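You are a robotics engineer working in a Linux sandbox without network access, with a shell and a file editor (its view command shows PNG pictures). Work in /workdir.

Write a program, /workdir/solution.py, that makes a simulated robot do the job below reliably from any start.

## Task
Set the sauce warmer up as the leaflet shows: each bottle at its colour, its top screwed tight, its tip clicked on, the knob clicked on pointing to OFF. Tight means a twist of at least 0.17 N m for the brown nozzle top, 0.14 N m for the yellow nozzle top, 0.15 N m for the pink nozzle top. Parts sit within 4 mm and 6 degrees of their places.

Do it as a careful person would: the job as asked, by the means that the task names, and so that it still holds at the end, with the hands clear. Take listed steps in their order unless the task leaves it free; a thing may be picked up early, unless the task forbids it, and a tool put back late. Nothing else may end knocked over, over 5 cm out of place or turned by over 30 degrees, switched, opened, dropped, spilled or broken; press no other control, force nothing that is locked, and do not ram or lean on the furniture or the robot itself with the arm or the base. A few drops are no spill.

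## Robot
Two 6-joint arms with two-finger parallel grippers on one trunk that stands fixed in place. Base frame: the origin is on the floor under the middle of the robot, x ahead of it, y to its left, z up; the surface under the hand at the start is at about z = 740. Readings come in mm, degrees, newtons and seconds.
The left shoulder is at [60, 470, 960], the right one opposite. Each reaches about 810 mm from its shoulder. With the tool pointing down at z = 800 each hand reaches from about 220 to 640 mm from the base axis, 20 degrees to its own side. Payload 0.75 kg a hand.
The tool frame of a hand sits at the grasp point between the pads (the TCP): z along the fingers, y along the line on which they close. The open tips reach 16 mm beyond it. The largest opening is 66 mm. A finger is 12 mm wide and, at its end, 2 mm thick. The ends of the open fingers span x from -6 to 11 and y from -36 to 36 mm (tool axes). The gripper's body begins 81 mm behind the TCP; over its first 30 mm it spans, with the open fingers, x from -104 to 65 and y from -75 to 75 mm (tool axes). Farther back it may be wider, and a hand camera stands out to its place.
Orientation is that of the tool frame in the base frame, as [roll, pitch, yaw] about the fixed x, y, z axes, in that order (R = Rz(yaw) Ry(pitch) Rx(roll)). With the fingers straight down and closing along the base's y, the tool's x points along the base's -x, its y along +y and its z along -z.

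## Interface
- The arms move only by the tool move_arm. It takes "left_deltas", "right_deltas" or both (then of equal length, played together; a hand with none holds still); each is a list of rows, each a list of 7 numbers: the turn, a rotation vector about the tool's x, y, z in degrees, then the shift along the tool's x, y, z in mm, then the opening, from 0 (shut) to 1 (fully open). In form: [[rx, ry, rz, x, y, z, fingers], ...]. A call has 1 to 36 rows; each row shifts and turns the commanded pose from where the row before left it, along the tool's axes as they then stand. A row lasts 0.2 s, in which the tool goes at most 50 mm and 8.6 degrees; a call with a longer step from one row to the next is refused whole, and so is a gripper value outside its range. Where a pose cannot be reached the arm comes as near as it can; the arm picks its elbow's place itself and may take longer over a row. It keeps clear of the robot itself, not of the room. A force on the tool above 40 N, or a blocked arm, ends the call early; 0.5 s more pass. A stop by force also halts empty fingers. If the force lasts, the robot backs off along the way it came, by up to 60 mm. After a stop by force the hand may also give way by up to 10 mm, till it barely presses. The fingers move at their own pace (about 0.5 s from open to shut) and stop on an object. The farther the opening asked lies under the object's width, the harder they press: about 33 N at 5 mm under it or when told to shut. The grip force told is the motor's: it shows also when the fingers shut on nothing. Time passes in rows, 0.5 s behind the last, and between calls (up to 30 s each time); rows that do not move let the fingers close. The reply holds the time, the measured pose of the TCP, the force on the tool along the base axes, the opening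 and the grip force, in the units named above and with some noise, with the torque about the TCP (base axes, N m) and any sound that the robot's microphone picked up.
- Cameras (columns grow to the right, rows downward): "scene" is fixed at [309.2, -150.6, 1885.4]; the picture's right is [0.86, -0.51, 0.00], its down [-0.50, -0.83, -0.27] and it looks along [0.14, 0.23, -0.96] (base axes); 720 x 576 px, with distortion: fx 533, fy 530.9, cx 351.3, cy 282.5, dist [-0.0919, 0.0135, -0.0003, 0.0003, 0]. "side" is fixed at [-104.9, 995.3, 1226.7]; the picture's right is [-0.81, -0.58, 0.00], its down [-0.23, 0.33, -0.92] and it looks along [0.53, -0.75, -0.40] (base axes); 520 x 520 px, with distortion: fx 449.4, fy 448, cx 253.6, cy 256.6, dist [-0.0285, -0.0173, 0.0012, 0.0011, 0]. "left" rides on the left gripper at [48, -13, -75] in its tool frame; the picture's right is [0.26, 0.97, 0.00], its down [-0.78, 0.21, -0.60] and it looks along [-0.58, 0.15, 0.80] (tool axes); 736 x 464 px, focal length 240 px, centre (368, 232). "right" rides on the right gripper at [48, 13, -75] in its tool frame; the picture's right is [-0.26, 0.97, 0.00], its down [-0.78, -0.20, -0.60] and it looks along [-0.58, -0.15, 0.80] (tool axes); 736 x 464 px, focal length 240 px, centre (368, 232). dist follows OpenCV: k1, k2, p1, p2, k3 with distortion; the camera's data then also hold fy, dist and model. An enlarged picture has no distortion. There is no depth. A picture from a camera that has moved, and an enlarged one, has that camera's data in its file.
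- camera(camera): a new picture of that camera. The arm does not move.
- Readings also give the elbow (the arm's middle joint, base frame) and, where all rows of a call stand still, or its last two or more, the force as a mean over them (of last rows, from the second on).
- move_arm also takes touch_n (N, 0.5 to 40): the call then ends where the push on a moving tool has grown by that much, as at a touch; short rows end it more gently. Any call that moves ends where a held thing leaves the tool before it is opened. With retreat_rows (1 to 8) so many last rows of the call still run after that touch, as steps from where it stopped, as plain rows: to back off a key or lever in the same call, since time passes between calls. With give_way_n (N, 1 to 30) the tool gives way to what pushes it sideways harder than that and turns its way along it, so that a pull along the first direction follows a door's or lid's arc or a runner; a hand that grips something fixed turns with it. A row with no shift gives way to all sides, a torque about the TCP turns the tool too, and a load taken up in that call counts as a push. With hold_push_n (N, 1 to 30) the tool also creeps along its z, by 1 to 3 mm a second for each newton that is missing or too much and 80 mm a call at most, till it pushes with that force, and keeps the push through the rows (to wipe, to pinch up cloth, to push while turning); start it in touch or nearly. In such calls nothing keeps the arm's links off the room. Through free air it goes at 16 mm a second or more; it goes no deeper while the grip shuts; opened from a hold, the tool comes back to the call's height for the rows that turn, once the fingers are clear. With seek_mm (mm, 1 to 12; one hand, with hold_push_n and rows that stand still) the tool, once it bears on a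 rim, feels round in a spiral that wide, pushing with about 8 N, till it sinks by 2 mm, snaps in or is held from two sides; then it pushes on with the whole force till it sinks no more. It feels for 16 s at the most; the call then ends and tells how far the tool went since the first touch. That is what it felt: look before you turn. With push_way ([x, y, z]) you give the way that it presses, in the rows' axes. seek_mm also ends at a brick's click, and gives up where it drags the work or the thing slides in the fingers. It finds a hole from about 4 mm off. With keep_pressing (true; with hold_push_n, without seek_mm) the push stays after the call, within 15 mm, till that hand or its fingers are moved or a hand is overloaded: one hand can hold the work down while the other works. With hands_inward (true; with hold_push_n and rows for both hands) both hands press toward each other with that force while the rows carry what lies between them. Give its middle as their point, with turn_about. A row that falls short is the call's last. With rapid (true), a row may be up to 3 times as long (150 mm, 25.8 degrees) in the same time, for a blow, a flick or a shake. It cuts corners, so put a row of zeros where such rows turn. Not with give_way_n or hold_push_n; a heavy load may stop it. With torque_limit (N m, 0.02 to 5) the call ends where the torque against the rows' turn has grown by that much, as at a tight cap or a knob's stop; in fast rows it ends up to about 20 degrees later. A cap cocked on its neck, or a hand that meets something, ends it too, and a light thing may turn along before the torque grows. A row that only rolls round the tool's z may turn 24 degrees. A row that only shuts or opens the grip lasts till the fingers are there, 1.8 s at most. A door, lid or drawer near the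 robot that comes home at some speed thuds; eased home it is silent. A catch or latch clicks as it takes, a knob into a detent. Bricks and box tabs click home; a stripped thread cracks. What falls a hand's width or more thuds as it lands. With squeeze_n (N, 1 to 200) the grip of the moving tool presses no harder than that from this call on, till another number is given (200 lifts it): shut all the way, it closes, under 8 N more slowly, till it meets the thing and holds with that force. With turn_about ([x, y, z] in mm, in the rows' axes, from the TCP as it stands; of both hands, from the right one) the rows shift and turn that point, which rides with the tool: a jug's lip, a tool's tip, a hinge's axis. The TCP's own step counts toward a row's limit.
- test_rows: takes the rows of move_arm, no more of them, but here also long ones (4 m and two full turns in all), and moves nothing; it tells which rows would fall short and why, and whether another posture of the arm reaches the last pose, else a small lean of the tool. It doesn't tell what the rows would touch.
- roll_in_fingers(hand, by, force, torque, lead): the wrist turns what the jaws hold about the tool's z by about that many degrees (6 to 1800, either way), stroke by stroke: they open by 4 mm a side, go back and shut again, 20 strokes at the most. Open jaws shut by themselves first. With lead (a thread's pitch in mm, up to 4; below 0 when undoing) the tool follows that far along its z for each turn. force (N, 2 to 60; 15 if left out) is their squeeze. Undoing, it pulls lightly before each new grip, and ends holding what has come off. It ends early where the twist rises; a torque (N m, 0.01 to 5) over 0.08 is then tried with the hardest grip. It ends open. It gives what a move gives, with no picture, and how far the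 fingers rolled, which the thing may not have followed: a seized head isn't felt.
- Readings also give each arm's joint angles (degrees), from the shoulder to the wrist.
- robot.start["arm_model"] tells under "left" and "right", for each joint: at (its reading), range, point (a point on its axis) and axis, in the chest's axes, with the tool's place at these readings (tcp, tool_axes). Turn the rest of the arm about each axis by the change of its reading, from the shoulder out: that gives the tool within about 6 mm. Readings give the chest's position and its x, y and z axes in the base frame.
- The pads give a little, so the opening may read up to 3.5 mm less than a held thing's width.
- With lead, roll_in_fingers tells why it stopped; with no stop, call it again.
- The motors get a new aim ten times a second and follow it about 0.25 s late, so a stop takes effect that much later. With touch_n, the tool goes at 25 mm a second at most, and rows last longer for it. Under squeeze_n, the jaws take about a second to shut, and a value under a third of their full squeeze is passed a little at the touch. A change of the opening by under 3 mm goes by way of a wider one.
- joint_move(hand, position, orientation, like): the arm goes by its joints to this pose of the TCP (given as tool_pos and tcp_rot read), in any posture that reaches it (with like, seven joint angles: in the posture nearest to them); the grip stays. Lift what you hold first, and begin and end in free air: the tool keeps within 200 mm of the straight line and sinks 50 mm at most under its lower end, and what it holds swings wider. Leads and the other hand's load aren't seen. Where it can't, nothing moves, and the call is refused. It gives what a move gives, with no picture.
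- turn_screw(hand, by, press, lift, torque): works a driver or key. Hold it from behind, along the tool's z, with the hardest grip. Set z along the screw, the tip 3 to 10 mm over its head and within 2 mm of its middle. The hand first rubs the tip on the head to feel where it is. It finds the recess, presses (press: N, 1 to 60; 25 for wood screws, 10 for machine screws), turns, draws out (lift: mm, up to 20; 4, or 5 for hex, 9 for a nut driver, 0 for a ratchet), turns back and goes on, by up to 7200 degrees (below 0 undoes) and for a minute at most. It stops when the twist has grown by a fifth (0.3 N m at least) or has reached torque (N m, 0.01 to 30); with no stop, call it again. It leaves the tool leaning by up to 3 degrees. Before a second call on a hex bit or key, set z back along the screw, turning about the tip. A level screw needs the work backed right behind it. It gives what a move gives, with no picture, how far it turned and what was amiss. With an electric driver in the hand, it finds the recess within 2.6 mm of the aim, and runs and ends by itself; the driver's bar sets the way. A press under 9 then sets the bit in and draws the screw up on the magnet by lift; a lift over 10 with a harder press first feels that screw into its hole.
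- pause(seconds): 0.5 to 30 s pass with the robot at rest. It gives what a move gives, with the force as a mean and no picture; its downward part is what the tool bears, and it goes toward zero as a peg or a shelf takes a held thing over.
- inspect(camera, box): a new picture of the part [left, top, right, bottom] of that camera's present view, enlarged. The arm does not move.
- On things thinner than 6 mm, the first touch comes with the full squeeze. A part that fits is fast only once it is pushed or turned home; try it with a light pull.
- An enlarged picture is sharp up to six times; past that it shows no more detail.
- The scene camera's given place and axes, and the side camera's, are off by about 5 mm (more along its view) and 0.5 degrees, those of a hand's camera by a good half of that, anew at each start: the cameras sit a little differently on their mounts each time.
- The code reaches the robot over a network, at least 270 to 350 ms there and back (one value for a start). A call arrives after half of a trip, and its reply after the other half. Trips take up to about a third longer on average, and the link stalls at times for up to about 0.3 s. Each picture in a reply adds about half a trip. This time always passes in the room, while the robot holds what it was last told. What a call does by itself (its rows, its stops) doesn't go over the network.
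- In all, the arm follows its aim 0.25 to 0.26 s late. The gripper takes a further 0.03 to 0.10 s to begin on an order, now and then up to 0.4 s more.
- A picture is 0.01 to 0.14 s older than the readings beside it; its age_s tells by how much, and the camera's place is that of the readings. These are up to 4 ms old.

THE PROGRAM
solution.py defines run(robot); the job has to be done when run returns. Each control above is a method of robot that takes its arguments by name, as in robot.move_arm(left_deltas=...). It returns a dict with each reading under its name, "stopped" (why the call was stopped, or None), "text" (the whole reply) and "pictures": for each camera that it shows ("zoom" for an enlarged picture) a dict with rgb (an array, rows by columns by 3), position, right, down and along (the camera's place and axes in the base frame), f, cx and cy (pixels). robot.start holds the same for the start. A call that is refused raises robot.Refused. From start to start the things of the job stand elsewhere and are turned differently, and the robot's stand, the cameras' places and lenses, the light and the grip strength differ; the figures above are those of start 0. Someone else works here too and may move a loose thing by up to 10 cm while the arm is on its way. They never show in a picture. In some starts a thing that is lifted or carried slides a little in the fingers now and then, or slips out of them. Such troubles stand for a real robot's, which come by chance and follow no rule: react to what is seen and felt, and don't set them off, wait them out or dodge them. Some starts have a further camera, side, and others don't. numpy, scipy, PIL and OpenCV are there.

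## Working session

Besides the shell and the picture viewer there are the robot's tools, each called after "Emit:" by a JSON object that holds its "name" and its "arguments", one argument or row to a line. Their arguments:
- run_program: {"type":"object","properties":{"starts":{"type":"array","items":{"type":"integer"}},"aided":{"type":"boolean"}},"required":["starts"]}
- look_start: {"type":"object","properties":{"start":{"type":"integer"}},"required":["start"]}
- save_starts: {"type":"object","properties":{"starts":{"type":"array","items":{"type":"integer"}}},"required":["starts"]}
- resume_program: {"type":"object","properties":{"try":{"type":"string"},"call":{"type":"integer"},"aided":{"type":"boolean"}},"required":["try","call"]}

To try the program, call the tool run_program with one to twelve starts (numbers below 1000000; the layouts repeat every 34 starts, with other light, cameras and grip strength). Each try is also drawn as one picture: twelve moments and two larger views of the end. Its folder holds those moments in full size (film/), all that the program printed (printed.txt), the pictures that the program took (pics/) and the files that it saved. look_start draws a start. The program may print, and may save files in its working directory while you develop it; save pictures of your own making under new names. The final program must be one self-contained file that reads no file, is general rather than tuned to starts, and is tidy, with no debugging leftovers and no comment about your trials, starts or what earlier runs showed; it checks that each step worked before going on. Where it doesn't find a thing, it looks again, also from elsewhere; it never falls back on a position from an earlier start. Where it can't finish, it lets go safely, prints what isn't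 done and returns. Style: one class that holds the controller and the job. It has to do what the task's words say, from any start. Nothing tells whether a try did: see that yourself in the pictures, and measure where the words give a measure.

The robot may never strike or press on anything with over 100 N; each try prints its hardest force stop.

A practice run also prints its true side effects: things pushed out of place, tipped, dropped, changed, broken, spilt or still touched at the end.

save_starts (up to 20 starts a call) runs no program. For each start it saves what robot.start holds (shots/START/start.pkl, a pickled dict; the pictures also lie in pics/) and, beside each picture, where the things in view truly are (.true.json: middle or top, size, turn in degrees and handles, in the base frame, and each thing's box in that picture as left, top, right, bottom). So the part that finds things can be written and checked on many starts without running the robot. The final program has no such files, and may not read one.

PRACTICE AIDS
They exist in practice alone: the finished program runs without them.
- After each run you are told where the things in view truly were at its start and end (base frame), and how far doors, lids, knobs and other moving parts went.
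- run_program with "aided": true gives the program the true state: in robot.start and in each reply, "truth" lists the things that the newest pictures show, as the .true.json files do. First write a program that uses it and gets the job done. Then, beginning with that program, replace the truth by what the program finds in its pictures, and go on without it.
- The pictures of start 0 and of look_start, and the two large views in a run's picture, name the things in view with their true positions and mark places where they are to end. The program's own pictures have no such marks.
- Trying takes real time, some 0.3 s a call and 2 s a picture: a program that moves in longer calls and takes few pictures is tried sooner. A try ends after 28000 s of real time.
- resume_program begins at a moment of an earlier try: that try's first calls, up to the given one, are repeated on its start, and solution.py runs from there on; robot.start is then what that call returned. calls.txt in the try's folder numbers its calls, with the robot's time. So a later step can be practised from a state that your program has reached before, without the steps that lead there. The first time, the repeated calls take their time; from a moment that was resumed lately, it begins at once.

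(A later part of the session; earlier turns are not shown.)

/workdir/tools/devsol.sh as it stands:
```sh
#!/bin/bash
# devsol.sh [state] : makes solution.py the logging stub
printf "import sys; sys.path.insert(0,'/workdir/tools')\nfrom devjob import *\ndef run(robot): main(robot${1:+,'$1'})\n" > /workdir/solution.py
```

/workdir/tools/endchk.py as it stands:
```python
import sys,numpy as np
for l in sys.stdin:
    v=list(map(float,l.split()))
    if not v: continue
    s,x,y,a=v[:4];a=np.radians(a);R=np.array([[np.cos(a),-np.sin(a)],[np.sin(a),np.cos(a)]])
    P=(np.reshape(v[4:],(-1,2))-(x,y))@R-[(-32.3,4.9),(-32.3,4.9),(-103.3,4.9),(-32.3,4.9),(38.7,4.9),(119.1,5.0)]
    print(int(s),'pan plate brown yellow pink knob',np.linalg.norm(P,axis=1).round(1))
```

View /workdir/runs/066_start706/film.png

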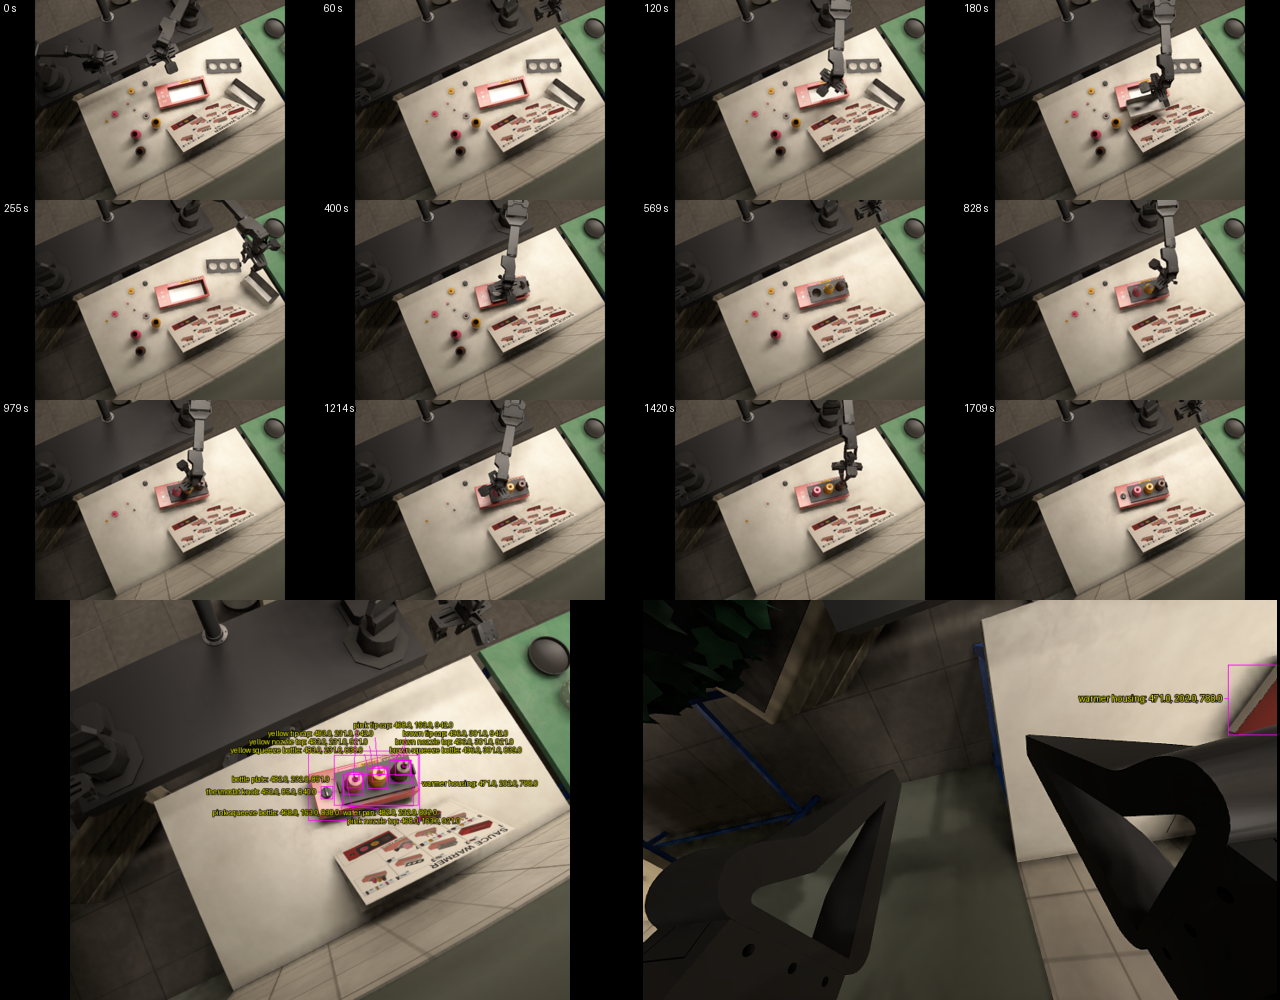

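Emit:
{"name": "run_program", "arguments": {
  "starts": [718,721,724,727,730,733]
}}

```text
start 718: the program ran to its end; ended at 1679 s after 828 calls; force stops 0; side effects: none; picture: runs/067_start718/film.png
truly, at the start (base frame, mm): warmer housing middle [495.0, 126.0, 788.0], turned -95.0 degrees; water pan middle [501.0, 460.0, 782.0], turned 93.0 degrees; bottle plate middle [326.0, 482.0, 757.0], turned -87.0 degrees; brown squeeze bottle middle [692.0, -207.0, 814.0], turned -16.0 degrees; yellow squeeze bottle middle [661.0, -120.0, 814.0], turned 38.0 degrees; pink squeeze bottle middle [574.0, -156.0, 814.0], turned -65.0 degrees; brown nozzle top middle [325.0, -18.0, 761.0], turned -115.0 degrees; brown tip cap middle [281.0, -231.0, 749.0], turned 100.0 degrees; yellow nozzle top middle [494.0, -123.0, 761.0], turned -121.0 degrees; yellow tip cap middle [421.0, -88.0, 749.0], turned 2.0 degrees; pink nozzle top middle [575.0, -274.0, 761.0], turned 17.0 degrees; pink tip cap middle [458.0, -217.0, 749.0], turned 138.0 degrees; thermostat knob middle [292.0, 125.0, 753.0], turned 23.0 degrees
truly, at the end (base frame, mm): warmer housing middle [495.0, 126.0, 788.0], turned -95.0 degrees; water pan middle [502.0, 157.0, 802.0], turned 85.0 degrees; bottle plate middle [502.0, 157.0, 851.0], turned -95.0 degrees; brown squeeze bottle middle [507.0, 227.0, 838.0], turned 101.0 degrees; yellow squeeze bottle middle [502.0, 156.0, 838.0], turned -86.0 degrees; pink squeeze bottle middle [496.0, 86.0, 838.0], turned 40.0 degrees; brown nozzle top middle [507.0, 227.0, 921.0], turned -28.0 degrees; brown tip cap middle [507.0, 227.0, 942.0], turned 95.0 degrees; yellow nozzle top middle [502.0, 156.0, 921.0], turned 54.0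 degrees; yellow tip cap middle [502.0, 156.0, 942.0], turned -4.0 degrees; pink nozzle top middle [496.0, 86.0, 921.0], turned 167.0 degrees; pink tip cap middle [496.0, 86.0, 942.0], turned 178.0 degrees; thermostat knob middle [490.0, 7.0, 840.0], turned -95.0 degrees

start 721: the program ran to its end; ended at 1828 s after 893 calls; force stops 0; side effects: none; picture: runs/067_start721/film.png
truly, at the start (base frame, mm): warmer housing middle [511.0, 100.0, 788.0], turned -88.0 degrees; water pan middle [534.0, 427.0, 782.0], turned -98.0 degrees; bottle plate middle [322.0, 352.0, 757.0], turned -73.0 degrees; brown squeeze bottle middle [727.0, -245.0, 814.0], turned -160.0 degrees; yellow squeeze bottle middle [381.0, -102.0, 814.0], turned 5.0 degrees; pink squeeze bottle middle [617.0, -216.0, 814.0], turned -154.0 degrees; brown nozzle top middle [508.0, -154.0, 761.0], turned -94.0 degrees; brown tip cap middle [379.0, -330.0, 749.0], turned -22.0 degrees; yellow nozzle top middle [371.0, -231.0, 761.0], turned 136.0 degrees; yellow tip cap middle [605.0, -299.0, 749.0], turned -85.0 degrees; pink nozzle top middle [531.0, -221.0, 761.0], turned -76.0 degrees; pink tip cap middle [578.0, -120.0, 749.0], turned 52.0 degrees; thermostat knob middle [332.0, -30.0, 753.0], turned 74.0 degrees; leaflet middle [711.0, 83.0, 873.0], turned -90.0 degrees
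truly, at the end (base frame, mm): warmer housing middle [511.0, 100.0, 788.0], turned -88.0 degrees; water pan middle [514.0, 131.0, 802.0], turned 92.0 degrees; bottle plate middle [513.0, 132.0, 851.0], turned -88.0 degrees; brown squeeze bottle middle [511.0, 202.0, 838.0], turned 84.0 degrees; yellow squeeze bottle middle [514.0, 131.0, 839.0], turned 129.0 degrees; pink squeeze bottle middle [516.0, 62.0, 838.0], turned 152.0 degrees; brown nozzle top middle [511.0, 202.0, 921.0], turned 79.0 degrees; brown tip cap middle [511.0, 202.0, 942.0], turned -35.0 degrees; yellow nozzle top middle [514.0, 131.0, 921.0], turned -9.0 degrees; yellow tip cap middle [514.0, 131.0, 942.0], turned 7.0 degrees; pink nozzle top middle [516.0, 62.0, 921.0], turned -23.0 degrees; pink tip cap middle [516.0, 62.0, 942.0], turned 99.0 degrees; thermostat knob middle [520.0, -19.0, 840.0], turned -88.0 degrees

start 724: the program ran to its end; ended at 2065 s after 1068 calls; force stops 2, the hardest at 40 N; side effects: none; picture: runs/067_start724/film.png
truly, at the start (base frame, mm): warmer housing middle [470.0, 40.0, 788.0], turned -90.0 degrees; water pan middle [536.0, 371.0, 782.0], turned -97.0 degrees; bottle plate middle [348.0, 344.0, 757.0], turned -101.0 degrees; brown squeeze bottle middle [583.0, -344.0, 814.0], turned 144.0 degrees; yellow squeeze bottle middle [529.0, -193.0, 814.0], turned 172.0 degrees; pink squeeze bottle middle [640.0, -256.0, 814.0], turned -124.0 degrees; brown nozzle top middle [317.0, -82.0, 761.0], turned -63.0 degrees; brown tip cap middle [299.0, -399.0, 749.0], turned -76.0 degrees; yellow nozzle top middle [380.0, -293.0, 761.0], turned 63.0 degrees; yellow tip cap middle [366.0, -225.0, 749.0], turned 61.0 degrees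; pink nozzle top middle [396.0, -380.0, 761.0], turned 154.0 degrees; pink tip cap middle [592.0, 39.0, 749.0], turned -109.0 degrees; thermostat knob middle [376.0, -153.0, 753.0], turned -2.0 degrees
truly, at the end (base frame, mm): warmer housing middle [466.0, 33.0, 788.0], turned -94.0 degrees; water pan middle [473.0, 64.0, 802.0], turned -94.0 degrees; bottle plate middle [472.0, 65.0, 851.0], turned -94.0 degrees; brown squeeze bottle middle [477.0, 136.0, 838.0], turned -47.0 degrees; yellow squeeze bottle middle [473.0, 64.0, 838.0], turned -92.0 degrees; pink squeeze bottle middle [469.0, -7.0, 838.0], turned -4.0 degrees; brown nozzle top middle [477.0, 136.0, 921.0], turned 50.0 degrees; brown tip cap middle [477.0, 136.0, 942.0], turned -52.0 degrees; yellow nozzle top middle [473.0, 64.0, 921.0], turned 168.0 degrees; yellow tip cap middle [473.0, 64.0, 942.0], turned 41.0 degrees; pink nozzle top middle [469.0, -7.0, 921.0], turned -43.0 degrees; pink tip cap middle [469.0, -7.0, 942.0], turned 142.0 degrees; thermostat knob middle [461.0, -86.0, 840.0], turned -91.0 degrees

start 727: the program ran to its end; ended at 1807 s after 871 calls; force stops 0; side effects: none; picture: runs/067_start727/film.png
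truly, at the start (base frame, mm): warmer housing middle [546.0, 208.0, 788.0], turned -78.0 degrees; water pan middle [663.0, 529.0, 782.0], turned -44.0 degrees; bottle plate middle [448.0, 518.0, 757.0], turned -82.0 degrees; brown squeeze bottle middle [682.0, -219.0, 814.0], turned -21.0 degrees; yellow squeeze bottle middle [672.0, -13.0, 814.0], turned -78.0 degrees; pink squeeze bottle middle [706.0, -135.0, 814.0], turned 66.0 degrees; brown nozzle top middle [475.0, -46.0, 761.0], turned -66.0 degrees; brown tip cap middle [465.0, -173.0, 749.0], turned 83.0 degrees; yellow nozzle top middle [549.0, -156.0, 761.0], turned -10.0 degrees; yellow tip cap middle [341.0, -83.0, 749.0], turned -164.0 degrees; pink nozzle top middle [556.0, -234.0, 761.0], turned 142.0 degrees; pink tip cap middle [372.0, 312.0, 749.0], turned -178.0 degrees; thermostat knob middle [367.0, 160.0, 753.0], turned 99.0 degrees
truly, at the end (base frame, mm): warmer housing middle [546.0, 208.0, 788.0], turned -78.0 degrees; water pan middle [544.0, 239.0, 802.0], turned -78.0 degrees; bottle plate middle [543.0, 240.0, 851.0], turned -78.0 degrees; brown squeeze bottle middle [528.0, 308.0, 838.0], turned 174.0 degrees; yellow squeeze bottle middle [543.0, 239.0, 838.0], turned -134.0 degrees; pink squeeze bottle middle [559.0, 171.0, 838.0], turned -174.0 degrees; brown nozzle top middle [528.0, 308.0, 921.0], turned 98.0 degrees; brown tip cap middle [528.0, 308.0, 942.0], turned 140.0 degrees; yellow nozzle top middle [543.0, 239.0, 921.0], turned -156.0 degrees; yellow tip cap middle [543.0, 239.0, 942.0], turned -138.0 degrees; pink nozzle top middle [559.0, 171.0, 921.0], turned -86.0 degrees; pink tip cap middle [559.0, 171.0, 942.0], turned 149.0 degrees; thermostat knob middle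 [575.0, 92.0, 840.0], turned -78.0 degrees

start 730: the program ran to its end; ended at 1671 s after 790 calls; force stops 1, the hardest at 40 N; side effects: none; picture: runs/067_start730/film.png
truly, at the start (base frame, mm): warmer housing middle [512.0, 197.0, 788.0], turned -80.0 degrees; water pan middle [612.0, 521.0, 782.0], turned 33.0 degrees; bottle plate middle [306.0, 422.0, 757.0], turned -100.0 degrees; brown squeeze bottle middle [600.0, -261.0, 814.0], turned -41.0 degrees; yellow squeeze bottle middle [506.0, -25.0, 814.0], turned 107.0 degrees; pink squeeze bottle middle [573.0, -123.0, 814.0], turned -81.0 degrees; brown nozzle top middle [358.0, -85.0, 761.0], turned 114.0 degrees; brown tip cap middle [422.0, -32.0, 749.0], turned 71.0 degrees; yellow nozzle top middle [470.0, -113.0, 761.0], turned -100.0 degrees; yellow tip cap middle [651.0, -194.0, 749.0], turned -75.0 degrees; pink nozzle top middle [500.0, -271.0, 761.0], turned -60.0 degrees; pink tip cap middle [599.0, -38.0, 749.0], turned 92.0 degrees; thermostat knob middle [310.0, 132.0, 753.0], turned 20.0 degrees; leaflet middle [724.0, 190.0, 873.0], turned -90.0 degrees
truly, at the end (base frame, mm): warmer housing middle [512.0, 197.0, 788.0], turned -80.0 degrees; water pan middle [511.0, 228.0, 802.0], turned -80.0 degrees; bottle plate middle [511.0, 228.0, 851.0], turned -80.0 degrees; brown squeeze bottle middle [498.0, 298.0, 838.0], turned 162.0 degrees; yellow squeeze bottle middle [510.0, 228.0, 838.0], turned 50.0 degrees; pink squeeze bottle middle [524.0, 160.0, 838.0], turned 97.0 degrees; brown nozzle top middle [498.0, 298.0, 921.0], turned -41.0 degrees; brown tip cap middle [498.0, 298.0, 942.0], turned 94.0 degrees; yellow nozzle top middle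 [510.0, 228.0, 921.0], turned 142.0 degrees; yellow tip cap middle [510.0, 228.0, 942.0], turned -20.0 degrees; pink nozzle top middle [524.0, 160.0, 921.0], turned 67.0 degrees; pink tip cap middle [524.0, 160.0, 942.0], turned 131.0 degrees; thermostat knob middle [537.0, 80.0, 840.0], turned -80.0 degrees

start 733: the program ran to its end; ended at 2146 s after 1031 calls; force stops 0; side effects: none; picture: runs/067_start733/film.png
truly, at the start (base frame, mm): warmer housing middle [476.0, 198.0, 788.0], turned 104.0 degrees; water pan middle [540.0, 505.0, 782.0], turned 114.0 degrees; bottle plate middle [295.0, 478.0, 757.0], turned 85.0 degrees; brown squeeze bottle middle [654.0, -196.0, 814.0], turned 23.0 degrees; yellow squeeze bottle middle [503.0, -68.0, 814.0], turned -58.0 degrees; pink squeeze bottle middle [533.0, -164.0, 814.0], turned 109.0 degrees; brown nozzle top middle [351.0, -44.0, 761.0], turned 9.0 degrees; brown tip cap middle [255.0, -94.0, 749.0], turned 68.0 degrees; yellow nozzle top middle [454.0, -140.0, 761.0], turned -93.0 degrees; yellow tip cap middle [408.0, -190.0, 749.0], turned -127.0 degrees; pink nozzle top middle [305.0, -252.0, 761.0], turned 171.0 degrees; pink tip cap middle [585.0, -248.0, 749.0], turned 96.0 degrees; thermostat knob middle [292.0, 43.0, 753.0], turned 77.0 degrees; leaflet middle [712.0, 99.0, 873.0], turned -88.0 degrees
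truly, at the end (base frame, mm): warmer housing middle [476.0, 198.0, 788.0], turned 104.0 degrees; water pan middle [479.0, 167.0, 802.0], turned 104.0 degrees; bottle plate middle [479.0, 167.0, 851.0], turned 104.0 degrees; brown squeeze bottle middle [495.0, 97.0, 838.0], turned -101.0 degrees; yellow squeeze bottle middle [479.0, 168.0, 838.0], turned 134.0 degrees; pink squeeze bottle middle [463.0, 235.0, 838.0], turned -124.0 degrees; brown nozzle top middle [495.0, 97.0, 921.0], turned -159.0 degrees; brown tip cap middle [495.0, 97.0, 942.0], turned 158.0 degrees; yellow nozzle top middle [479.0, 168.0, 921.0], turned 127.0 degrees; yellow tip cap middle [479.0, 168.0, 942.0], turned -143.0 degrees; pink nozzle top middle [463.0, 235.0, 921.0], turned -44.0 degrees; pink tip cap middle [463.0, 235.0, 942.0], turned 96.0 degrees; thermostat knob middle [442.0, 313.0, 840.0], turned 104.0 degrees
Trouble: the plate slipped out of the left hand.
Trouble: the brown top doesn't get tight.
```

```bash
cd /workdir; python3 tools/endchk.py <<'EOF'
718 495 126 -95 502 157 502 157 507 227 502 156 496 86 490 7
721 511 100 -88 514 131 513 132 511 202 514 131 516 62 520 -19
724 466 33 -94 473 64 472 65 477 136 473 64 469 -7 461 -86
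727 546 208 -78 544 239 543 240 528 308 543 239 559 171 575 92
730 512 197 -80 511 228 511 228 498 298 510 228 524 160 537 80
733 476 198 104 479 167 479 167 495 97 479 168 463 235 442 313
EOF
cat runs/067_start733/printed.txt; grep -v "move_arm$\|inspect$\|camera$\|joint_move$" runs/067_start7{24,30,33}/calls.txt | head; cat tools/scr.py; cmp solution.py /tmp/solution_066.py && echo same
```

```text
718 pan plate brown yellow pink knob [1.  1.  2.4 1.9 1.1 0.4]
721 pan plate brown yellow pink knob [1.6 1.8 1.9 1.6 1.3 0.2]
724 pan plate brown yellow pink knob [0.9 1.1 1.1 0.9 1.3 1.7]
727 pan plate brown yellow pink knob [1.6 1.2 2.4 1.9 0.2 0.8]
730 pan plate brown yellow pink knob [1.7 1.7 1.8 2.1 0.5 0.8]
733 pan plate brown yellow pink knob [1.5 1.5 1.3 2.5 1.3 0.7]
Trouble: the plate slipped out of the left hand.
Trouble: the brown top doesn't get tight.
import sys,re
for run in sys.argv[1:]:
    print('==',run);out=''
    for l in open(f'/workdir/runs/{run}/trace.txt'):
        w=l.split()
        if ' stroke ' in l: print(out);out='%s %s n%s,%s %s %s:'%(w[0],w[3][0],w[4],w[5],w[-6][:-1],w[-1][:-1])
        elif w[2]=='pressed': out+=' (%.0f)'%float(re.search(r'F \[(.*?)\]',l)[1].split()[2])
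        elif 'NOTE stopped' in l and out: out+=' %s%s'%('T' if 'torque' in l else 'F' if 'force' in l else '?',re.search(r'row (\d+)',l)[1])
        elif w[2]=='turned': out+=' %s/p%s/m%.0f/f%.0f'%(w[3],w[5],-100*float(re.search(r'Mz (\S+)',l)[1]),float(re.search(r'F \[(.*?)\]',l)[1].split()[2]))
        elif 'THREAD' in l and out: out+='=%s |'%w[3]
        elif 'SAVED tight' in l or 'FAILED' in l: print(out,' '.join(w[2:4]));out=''
same
```

View /workdir/runs/067_start733/film.png

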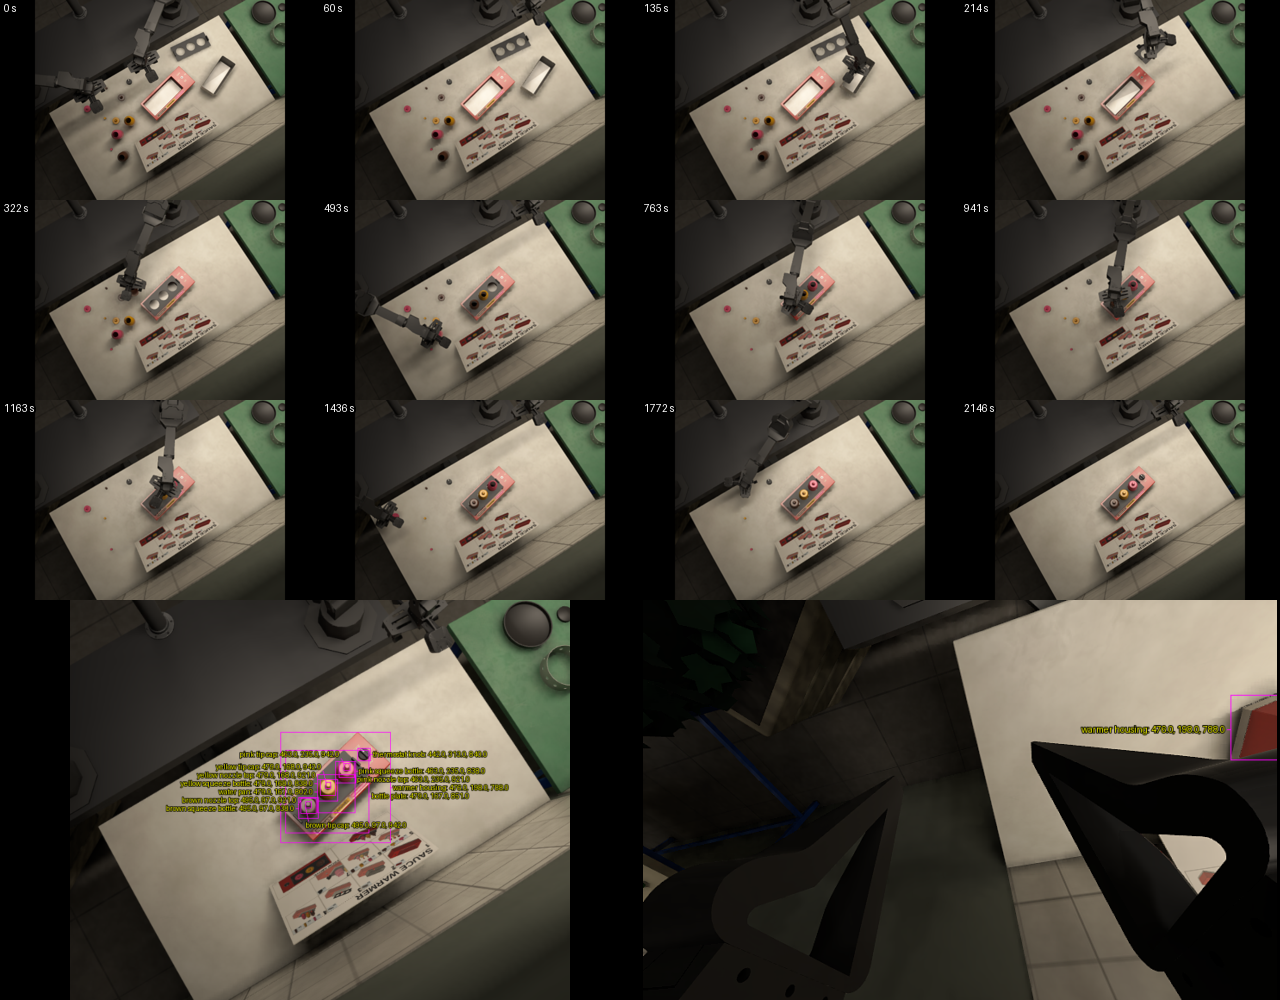

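```bash
cd /workdir; tools/devsol.sh
```

```text
(no output)
```

Emit:
{"name": "run_program", "arguments": {
  "starts": [733,724],
  "aided": true
}}

```text
start 733: the program ran to its end; ended at 1683 s after 836 calls; force stops 0; side effects: none; picture: runs/068_start733/film.png
truly, at the start (base frame, mm): warmer housing middle [476.0, 198.0, 788.0], turned 104.0 degrees; water pan middle [540.0, 505.0, 782.0], turned 114.0 degrees; bottle plate middle [295.0, 478.0, 757.0], turned 85.0 degrees; brown squeeze bottle middle [654.0, -196.0, 814.0], turned 23.0 degrees; yellow squeeze bottle middle [503.0, -68.0, 814.0], turned -58.0 degrees; pink squeeze bottle middle [533.0, -164.0, 814.0], turned 109.0 degrees; brown nozzle top middle [351.0, -44.0, 761.0], turned 9.0 degrees; brown tip cap middle [255.0, -94.0, 749.0], turned 68.0 degrees; yellow nozzle top middle [454.0, -140.0, 761.0], turned -93.0 degrees; yellow tip cap middle [408.0, -190.0, 749.0], turned -127.0 degrees; pink nozzle top middle [305.0, -252.0, 761.0], turned 171.0 degrees; pink tip cap middle [585.0, -248.0, 749.0], turned 96.0 degrees; thermostat knob middle [292.0, 43.0, 753.0], turned 77.0 degrees; leaflet middle [712.0, 99.0, 873.0], turned -88.0 degrees
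truly, at the end (base frame, mm): warmer housing middle [476.0, 198.0, 788.0], turned 104.0 degrees; water pan middle [478.0, 165.0, 802.0], turned 104.0 degrees; bottle plate middle [478.0, 164.0, 851.0], turned 104.0 degrees; brown squeeze bottle middle [493.0, 96.0, 838.0], turned -136.0 degrees; yellow squeeze bottle middle [478.0, 165.0, 838.0], turned 136.0 degrees; pink squeeze bottle middle [461.0, 234.0, 838.0], turned -130.0 degrees; brown nozzle top middle [494.0, 96.0, 921.0], turned -179.0 degrees; brown tip cap middle [494.0, 96.0, 942.0], turned 158.0 degrees; yellow nozzle top middle [478.0, 165.0, 921.0], turned 122.0 degrees; yellow tip cap middle [478.0, 165.0, 942.0], turned -141.0 degrees; pink nozzle top middle [461.0, 234.0, 921.0], turned -50.0 degrees; pink tip cap middle [461.0, 234.0, 942.0], turned 96.0 degrees; thermostat knob middle [442.0, 313.0, 840.0], turned 104.0 degrees
Trouble: the plate slipped out of the left hand.
fitted 12 real 1479 cpu 110

start 724: the program ran to its end; ended at 1960 s after 1027 calls; force stops 1, the hardest at 40 N; side effects: none; picture: runs/068_start724/film.png
truly, at the start (base frame, mm): warmer housing middle [470.0, 40.0, 788.0], turned -90.0 degrees; water pan middle [536.0, 371.0, 782.0], turned -97.0 degrees; bottle plate middle [348.0, 344.0, 757.0], turned -101.0 degrees; brown squeeze bottle middle [583.0, -344.0, 814.0], turned 144.0 degrees; yellow squeeze bottle middle [529.0, -193.0, 814.0], turned 172.0 degrees; pink squeeze bottle middle [640.0, -256.0, 814.0], turned -124.0 degrees; brown nozzle top middle [317.0, -82.0, 761.0], turned -63.0 degrees; brown tip cap middle [299.0, -399.0, 749.0], turned -76.0 degrees; yellow nozzle top middle [380.0, -293.0, 761.0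], turned 63.0 degrees; yellow tip cap middle [366.0, -225.0, 749.0], turned 61.0 degrees; pink nozzle top middle [396.0, -380.0, 761.0], turned 154.0 degrees; pink tip cap middle [592.0, 39.0, 749.0], turned -109.0 degrees; thermostat knob middle [376.0, -153.0, 753.0], turned -2.0 degrees
truly, at the end (base frame, mm): warmer housing middle [468.0, 35.0, 788.0], turned -92.0 degrees; water pan middle [474.0, 67.0, 802.0], turned -92.0 degrees; bottle plate middle [473.0, 68.0, 851.0], turned -92.0 degrees; brown squeeze bottle middle [475.0, 138.0, 838.0], turned -37.0 degrees; yellow squeeze bottle middle [474.0, 67.0, 838.0], turned 172.0 degrees; pink squeeze bottle middle [470.0, -3.0, 838.0], turned 14.0 degrees; brown nozzle top middle [475.0, 138.0, 921.0], turned 57.0 degrees; brown tip cap middle [475.0, 138.0, 942.0], turned -49.0 degrees; yellow nozzle top middle [474.0, 67.0, 921.0], turned 63.0 degrees; yellow tip cap middle [474.0, 67.0, 942.0], turned 59.0 degrees; pink nozzle top middle [470.0, -3.0, 921.0], turned -41.0 degrees; pink tip cap middle [470.0, -3.0, 942.0], turned 129.0 degrees; thermostat knob middle [469.0, -84.0, 840.0], turned -92.0 degrees
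fitted 12 real 1739 cpu 115
```

```bash
cd /workdir; cp /tmp/solution_066.py solution.py; python3 tools/scr.py 068_start733 068_start724; grep -H "FAILED\|LOST\|CLINGS\|passed its limit\|crack" runs/068_*/trace.txt | cut -c1-220
```

```text
== 068_start733
 FAILED lose:113

289 l n36,11 t0.0 t0.0:=0 | (12) 280/p5/m1/f17=276 | (16) 560/p5/m5/f14=186 | (9) 840/p5/m14/f8=-20 | (16) T7 864/p11/m-3/f0=-6 | (20) T6 880/p11/m-4/f0=-3 | (22) T5 892/p11/m-4/f-0=-2 | SAVED tight

417 l n36,11 t0.0 t0.0:=0 | (17) 280/p5/m3/f12=277 | (11) 560/p5/m2/f16=187 | (20) 840/p5/m7/f9=-22 | (26) T6 856/p11/m-5/f3=-7 | (26) T3 864/p11/m-9/f4=-1 | (26) T5 880/p11/m-7/f6=-1 | SAVED tight

543 l n36,11 t0.0 t0.0:=0 | (15) 280/p5/m0/f16=278 | (16) 560/p5/m-1/f17=195 | (18) 840/p5/m13/f14=-17 | (23) 880/p11/m29/f20=0 | (18) 920/p12/m34/f21=-1 | (24) T4 928/p12/m-14/f6=0 | (22) T7 948/p12/m-15/f5=-1 | (24) T4 960/p12/m-10/f6=-1 | SAVED tight
== 068_start724

326 l n36,11 t0.0 t0.0:=0 | (12) 280/p5/m4/f21=276 | (15) 560/p5/m3/f20=189 | (8) 840/p5/m11/f13=-16 | (23) T4 852/p11/m0/f-1=-5 | (26) T4 860/p11/m-4/f-3=-5 | (21) T4 872/p11/m-3/f0=-5 | SAVED tight

449 l n16,11 t8.0 t4.0:=0 | (19) 120/p5/m6/f4=117 | (7) 240/p5/m6/f4=217 | (17) 360/p5/m7/f0=316 | (6) 480/p5/m7/f4=67 | (18) 600/p5/m3/f4=179 | (8) 720/p5/m10/f5=287 | (16) 840/p5/m2/f3=-21 | (22) 960/p5/m16/f5=-20 | (16) F4 972/p11/m-5/f10=-11 | (26) T10 1012/p10/m-6/f6=0 | (27) T3 1020/p10/m-5/f9=0 | (19) 1060/p10/m20/f24=-1 | (20) T3 1064/p10/m-7/f-0=0 | SAVED tight

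642 r n14,11 t22.0 t16.0:=0 | (10) 104/p5/m-1/f5=98 | (11) 208/p5/m9/f6=197 | (6) 312/p5/m18/f8=300 | (11) 416/p5/m4/f7=28 | (21) 520/p5/m12/f6=127 | (5) 624/p5/m15/f5=215 | (20) 728/p5/m16/f8=315 | (17) 832/p5/m9/f4=-24 | (19) 936/p5/m12/f6=-22 | (21) T4 948/p11/m-1/f-0=-11 | (16) 988/p11/m37/f22=-1 | (21) T3 992/p12/m-0/f1=-1 | (22) T5 1004/p12/m-2/f2=-1 | SAVED tight
runs/068_start724/trace.txt: 551 1115.7    NOTE stopped in row 4 (left hand): the force on the tool passed its limit at 40 N (the readings are from after the stop); the commanded pose is now the measured one
runs/068_start733/trace.txt:  83  198.5 LOST plate <334.4 463.1 857.9 y88.1 t1.2>
runs/068_start733/trace.txt:  83  198.5 FAILED lose:113 < send:126 < follow:148 < travel:290 < place:262 < assemble:383 < work:419 the plate slipped out of the left hand
```

```bash
cd /workdir; cmp solution.py runs/067_start733/solution.py && cmp solution.py runs/066_start700/solution.py && echo "identical to the file of the 12 tries"; grep -n "^import\|^from\|^class \|^def run" solution.py; grep -n -i "open(\|pickle\|truth\|/workdir\|/tmp\|#DEV\|#KEEP\|sleep\|imwrite\|imread" solution.py; grep -n "print(" solution.py; sed -n 1,14p solution.py; python3 -c "
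import runpy;print('run' in runpy.run_path('solution.py'))"
```

```text
identical to the file of the 12 tries
7:import functools
8:import itertools
9:import math
10:from types import SimpleNamespace
12:import cv2
13:import numpy as np
14:from scipy.optimize import least_squares
15:from scipy.spatial import ConvexHull
16:from scipy.spatial.transform import Rotation
840:class SauceWarmerJob:
2327:def run(robot):
1886:            print("Not done: the warmer isn't quite back where it stood.")
2312:                print(f"Trouble: {mishap}.")
2322:                print(f"Trouble: {mishap}.")
2324:            print(f"Not done: the {name} isn't {'tight' if name in self.turned else 'fitted'}.")
"""Sets the sauce warmer up: pan, plate, bottles, tops, tips and knob, in the leaflet's order.

Edge models of the parts, fitted to the cameras' pictures, tell where things are and how far the
arms' readings are off. Each part is measured again before it is gripped, in the fingers and in its
seat; a top counts as tight by its twist, a tip or the knob as on by its click.
"""
import functools
import itertools
import math
from types import SimpleNamespace

import cv2
import numpy as np
from scipy.optimize import least_squares
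True
```

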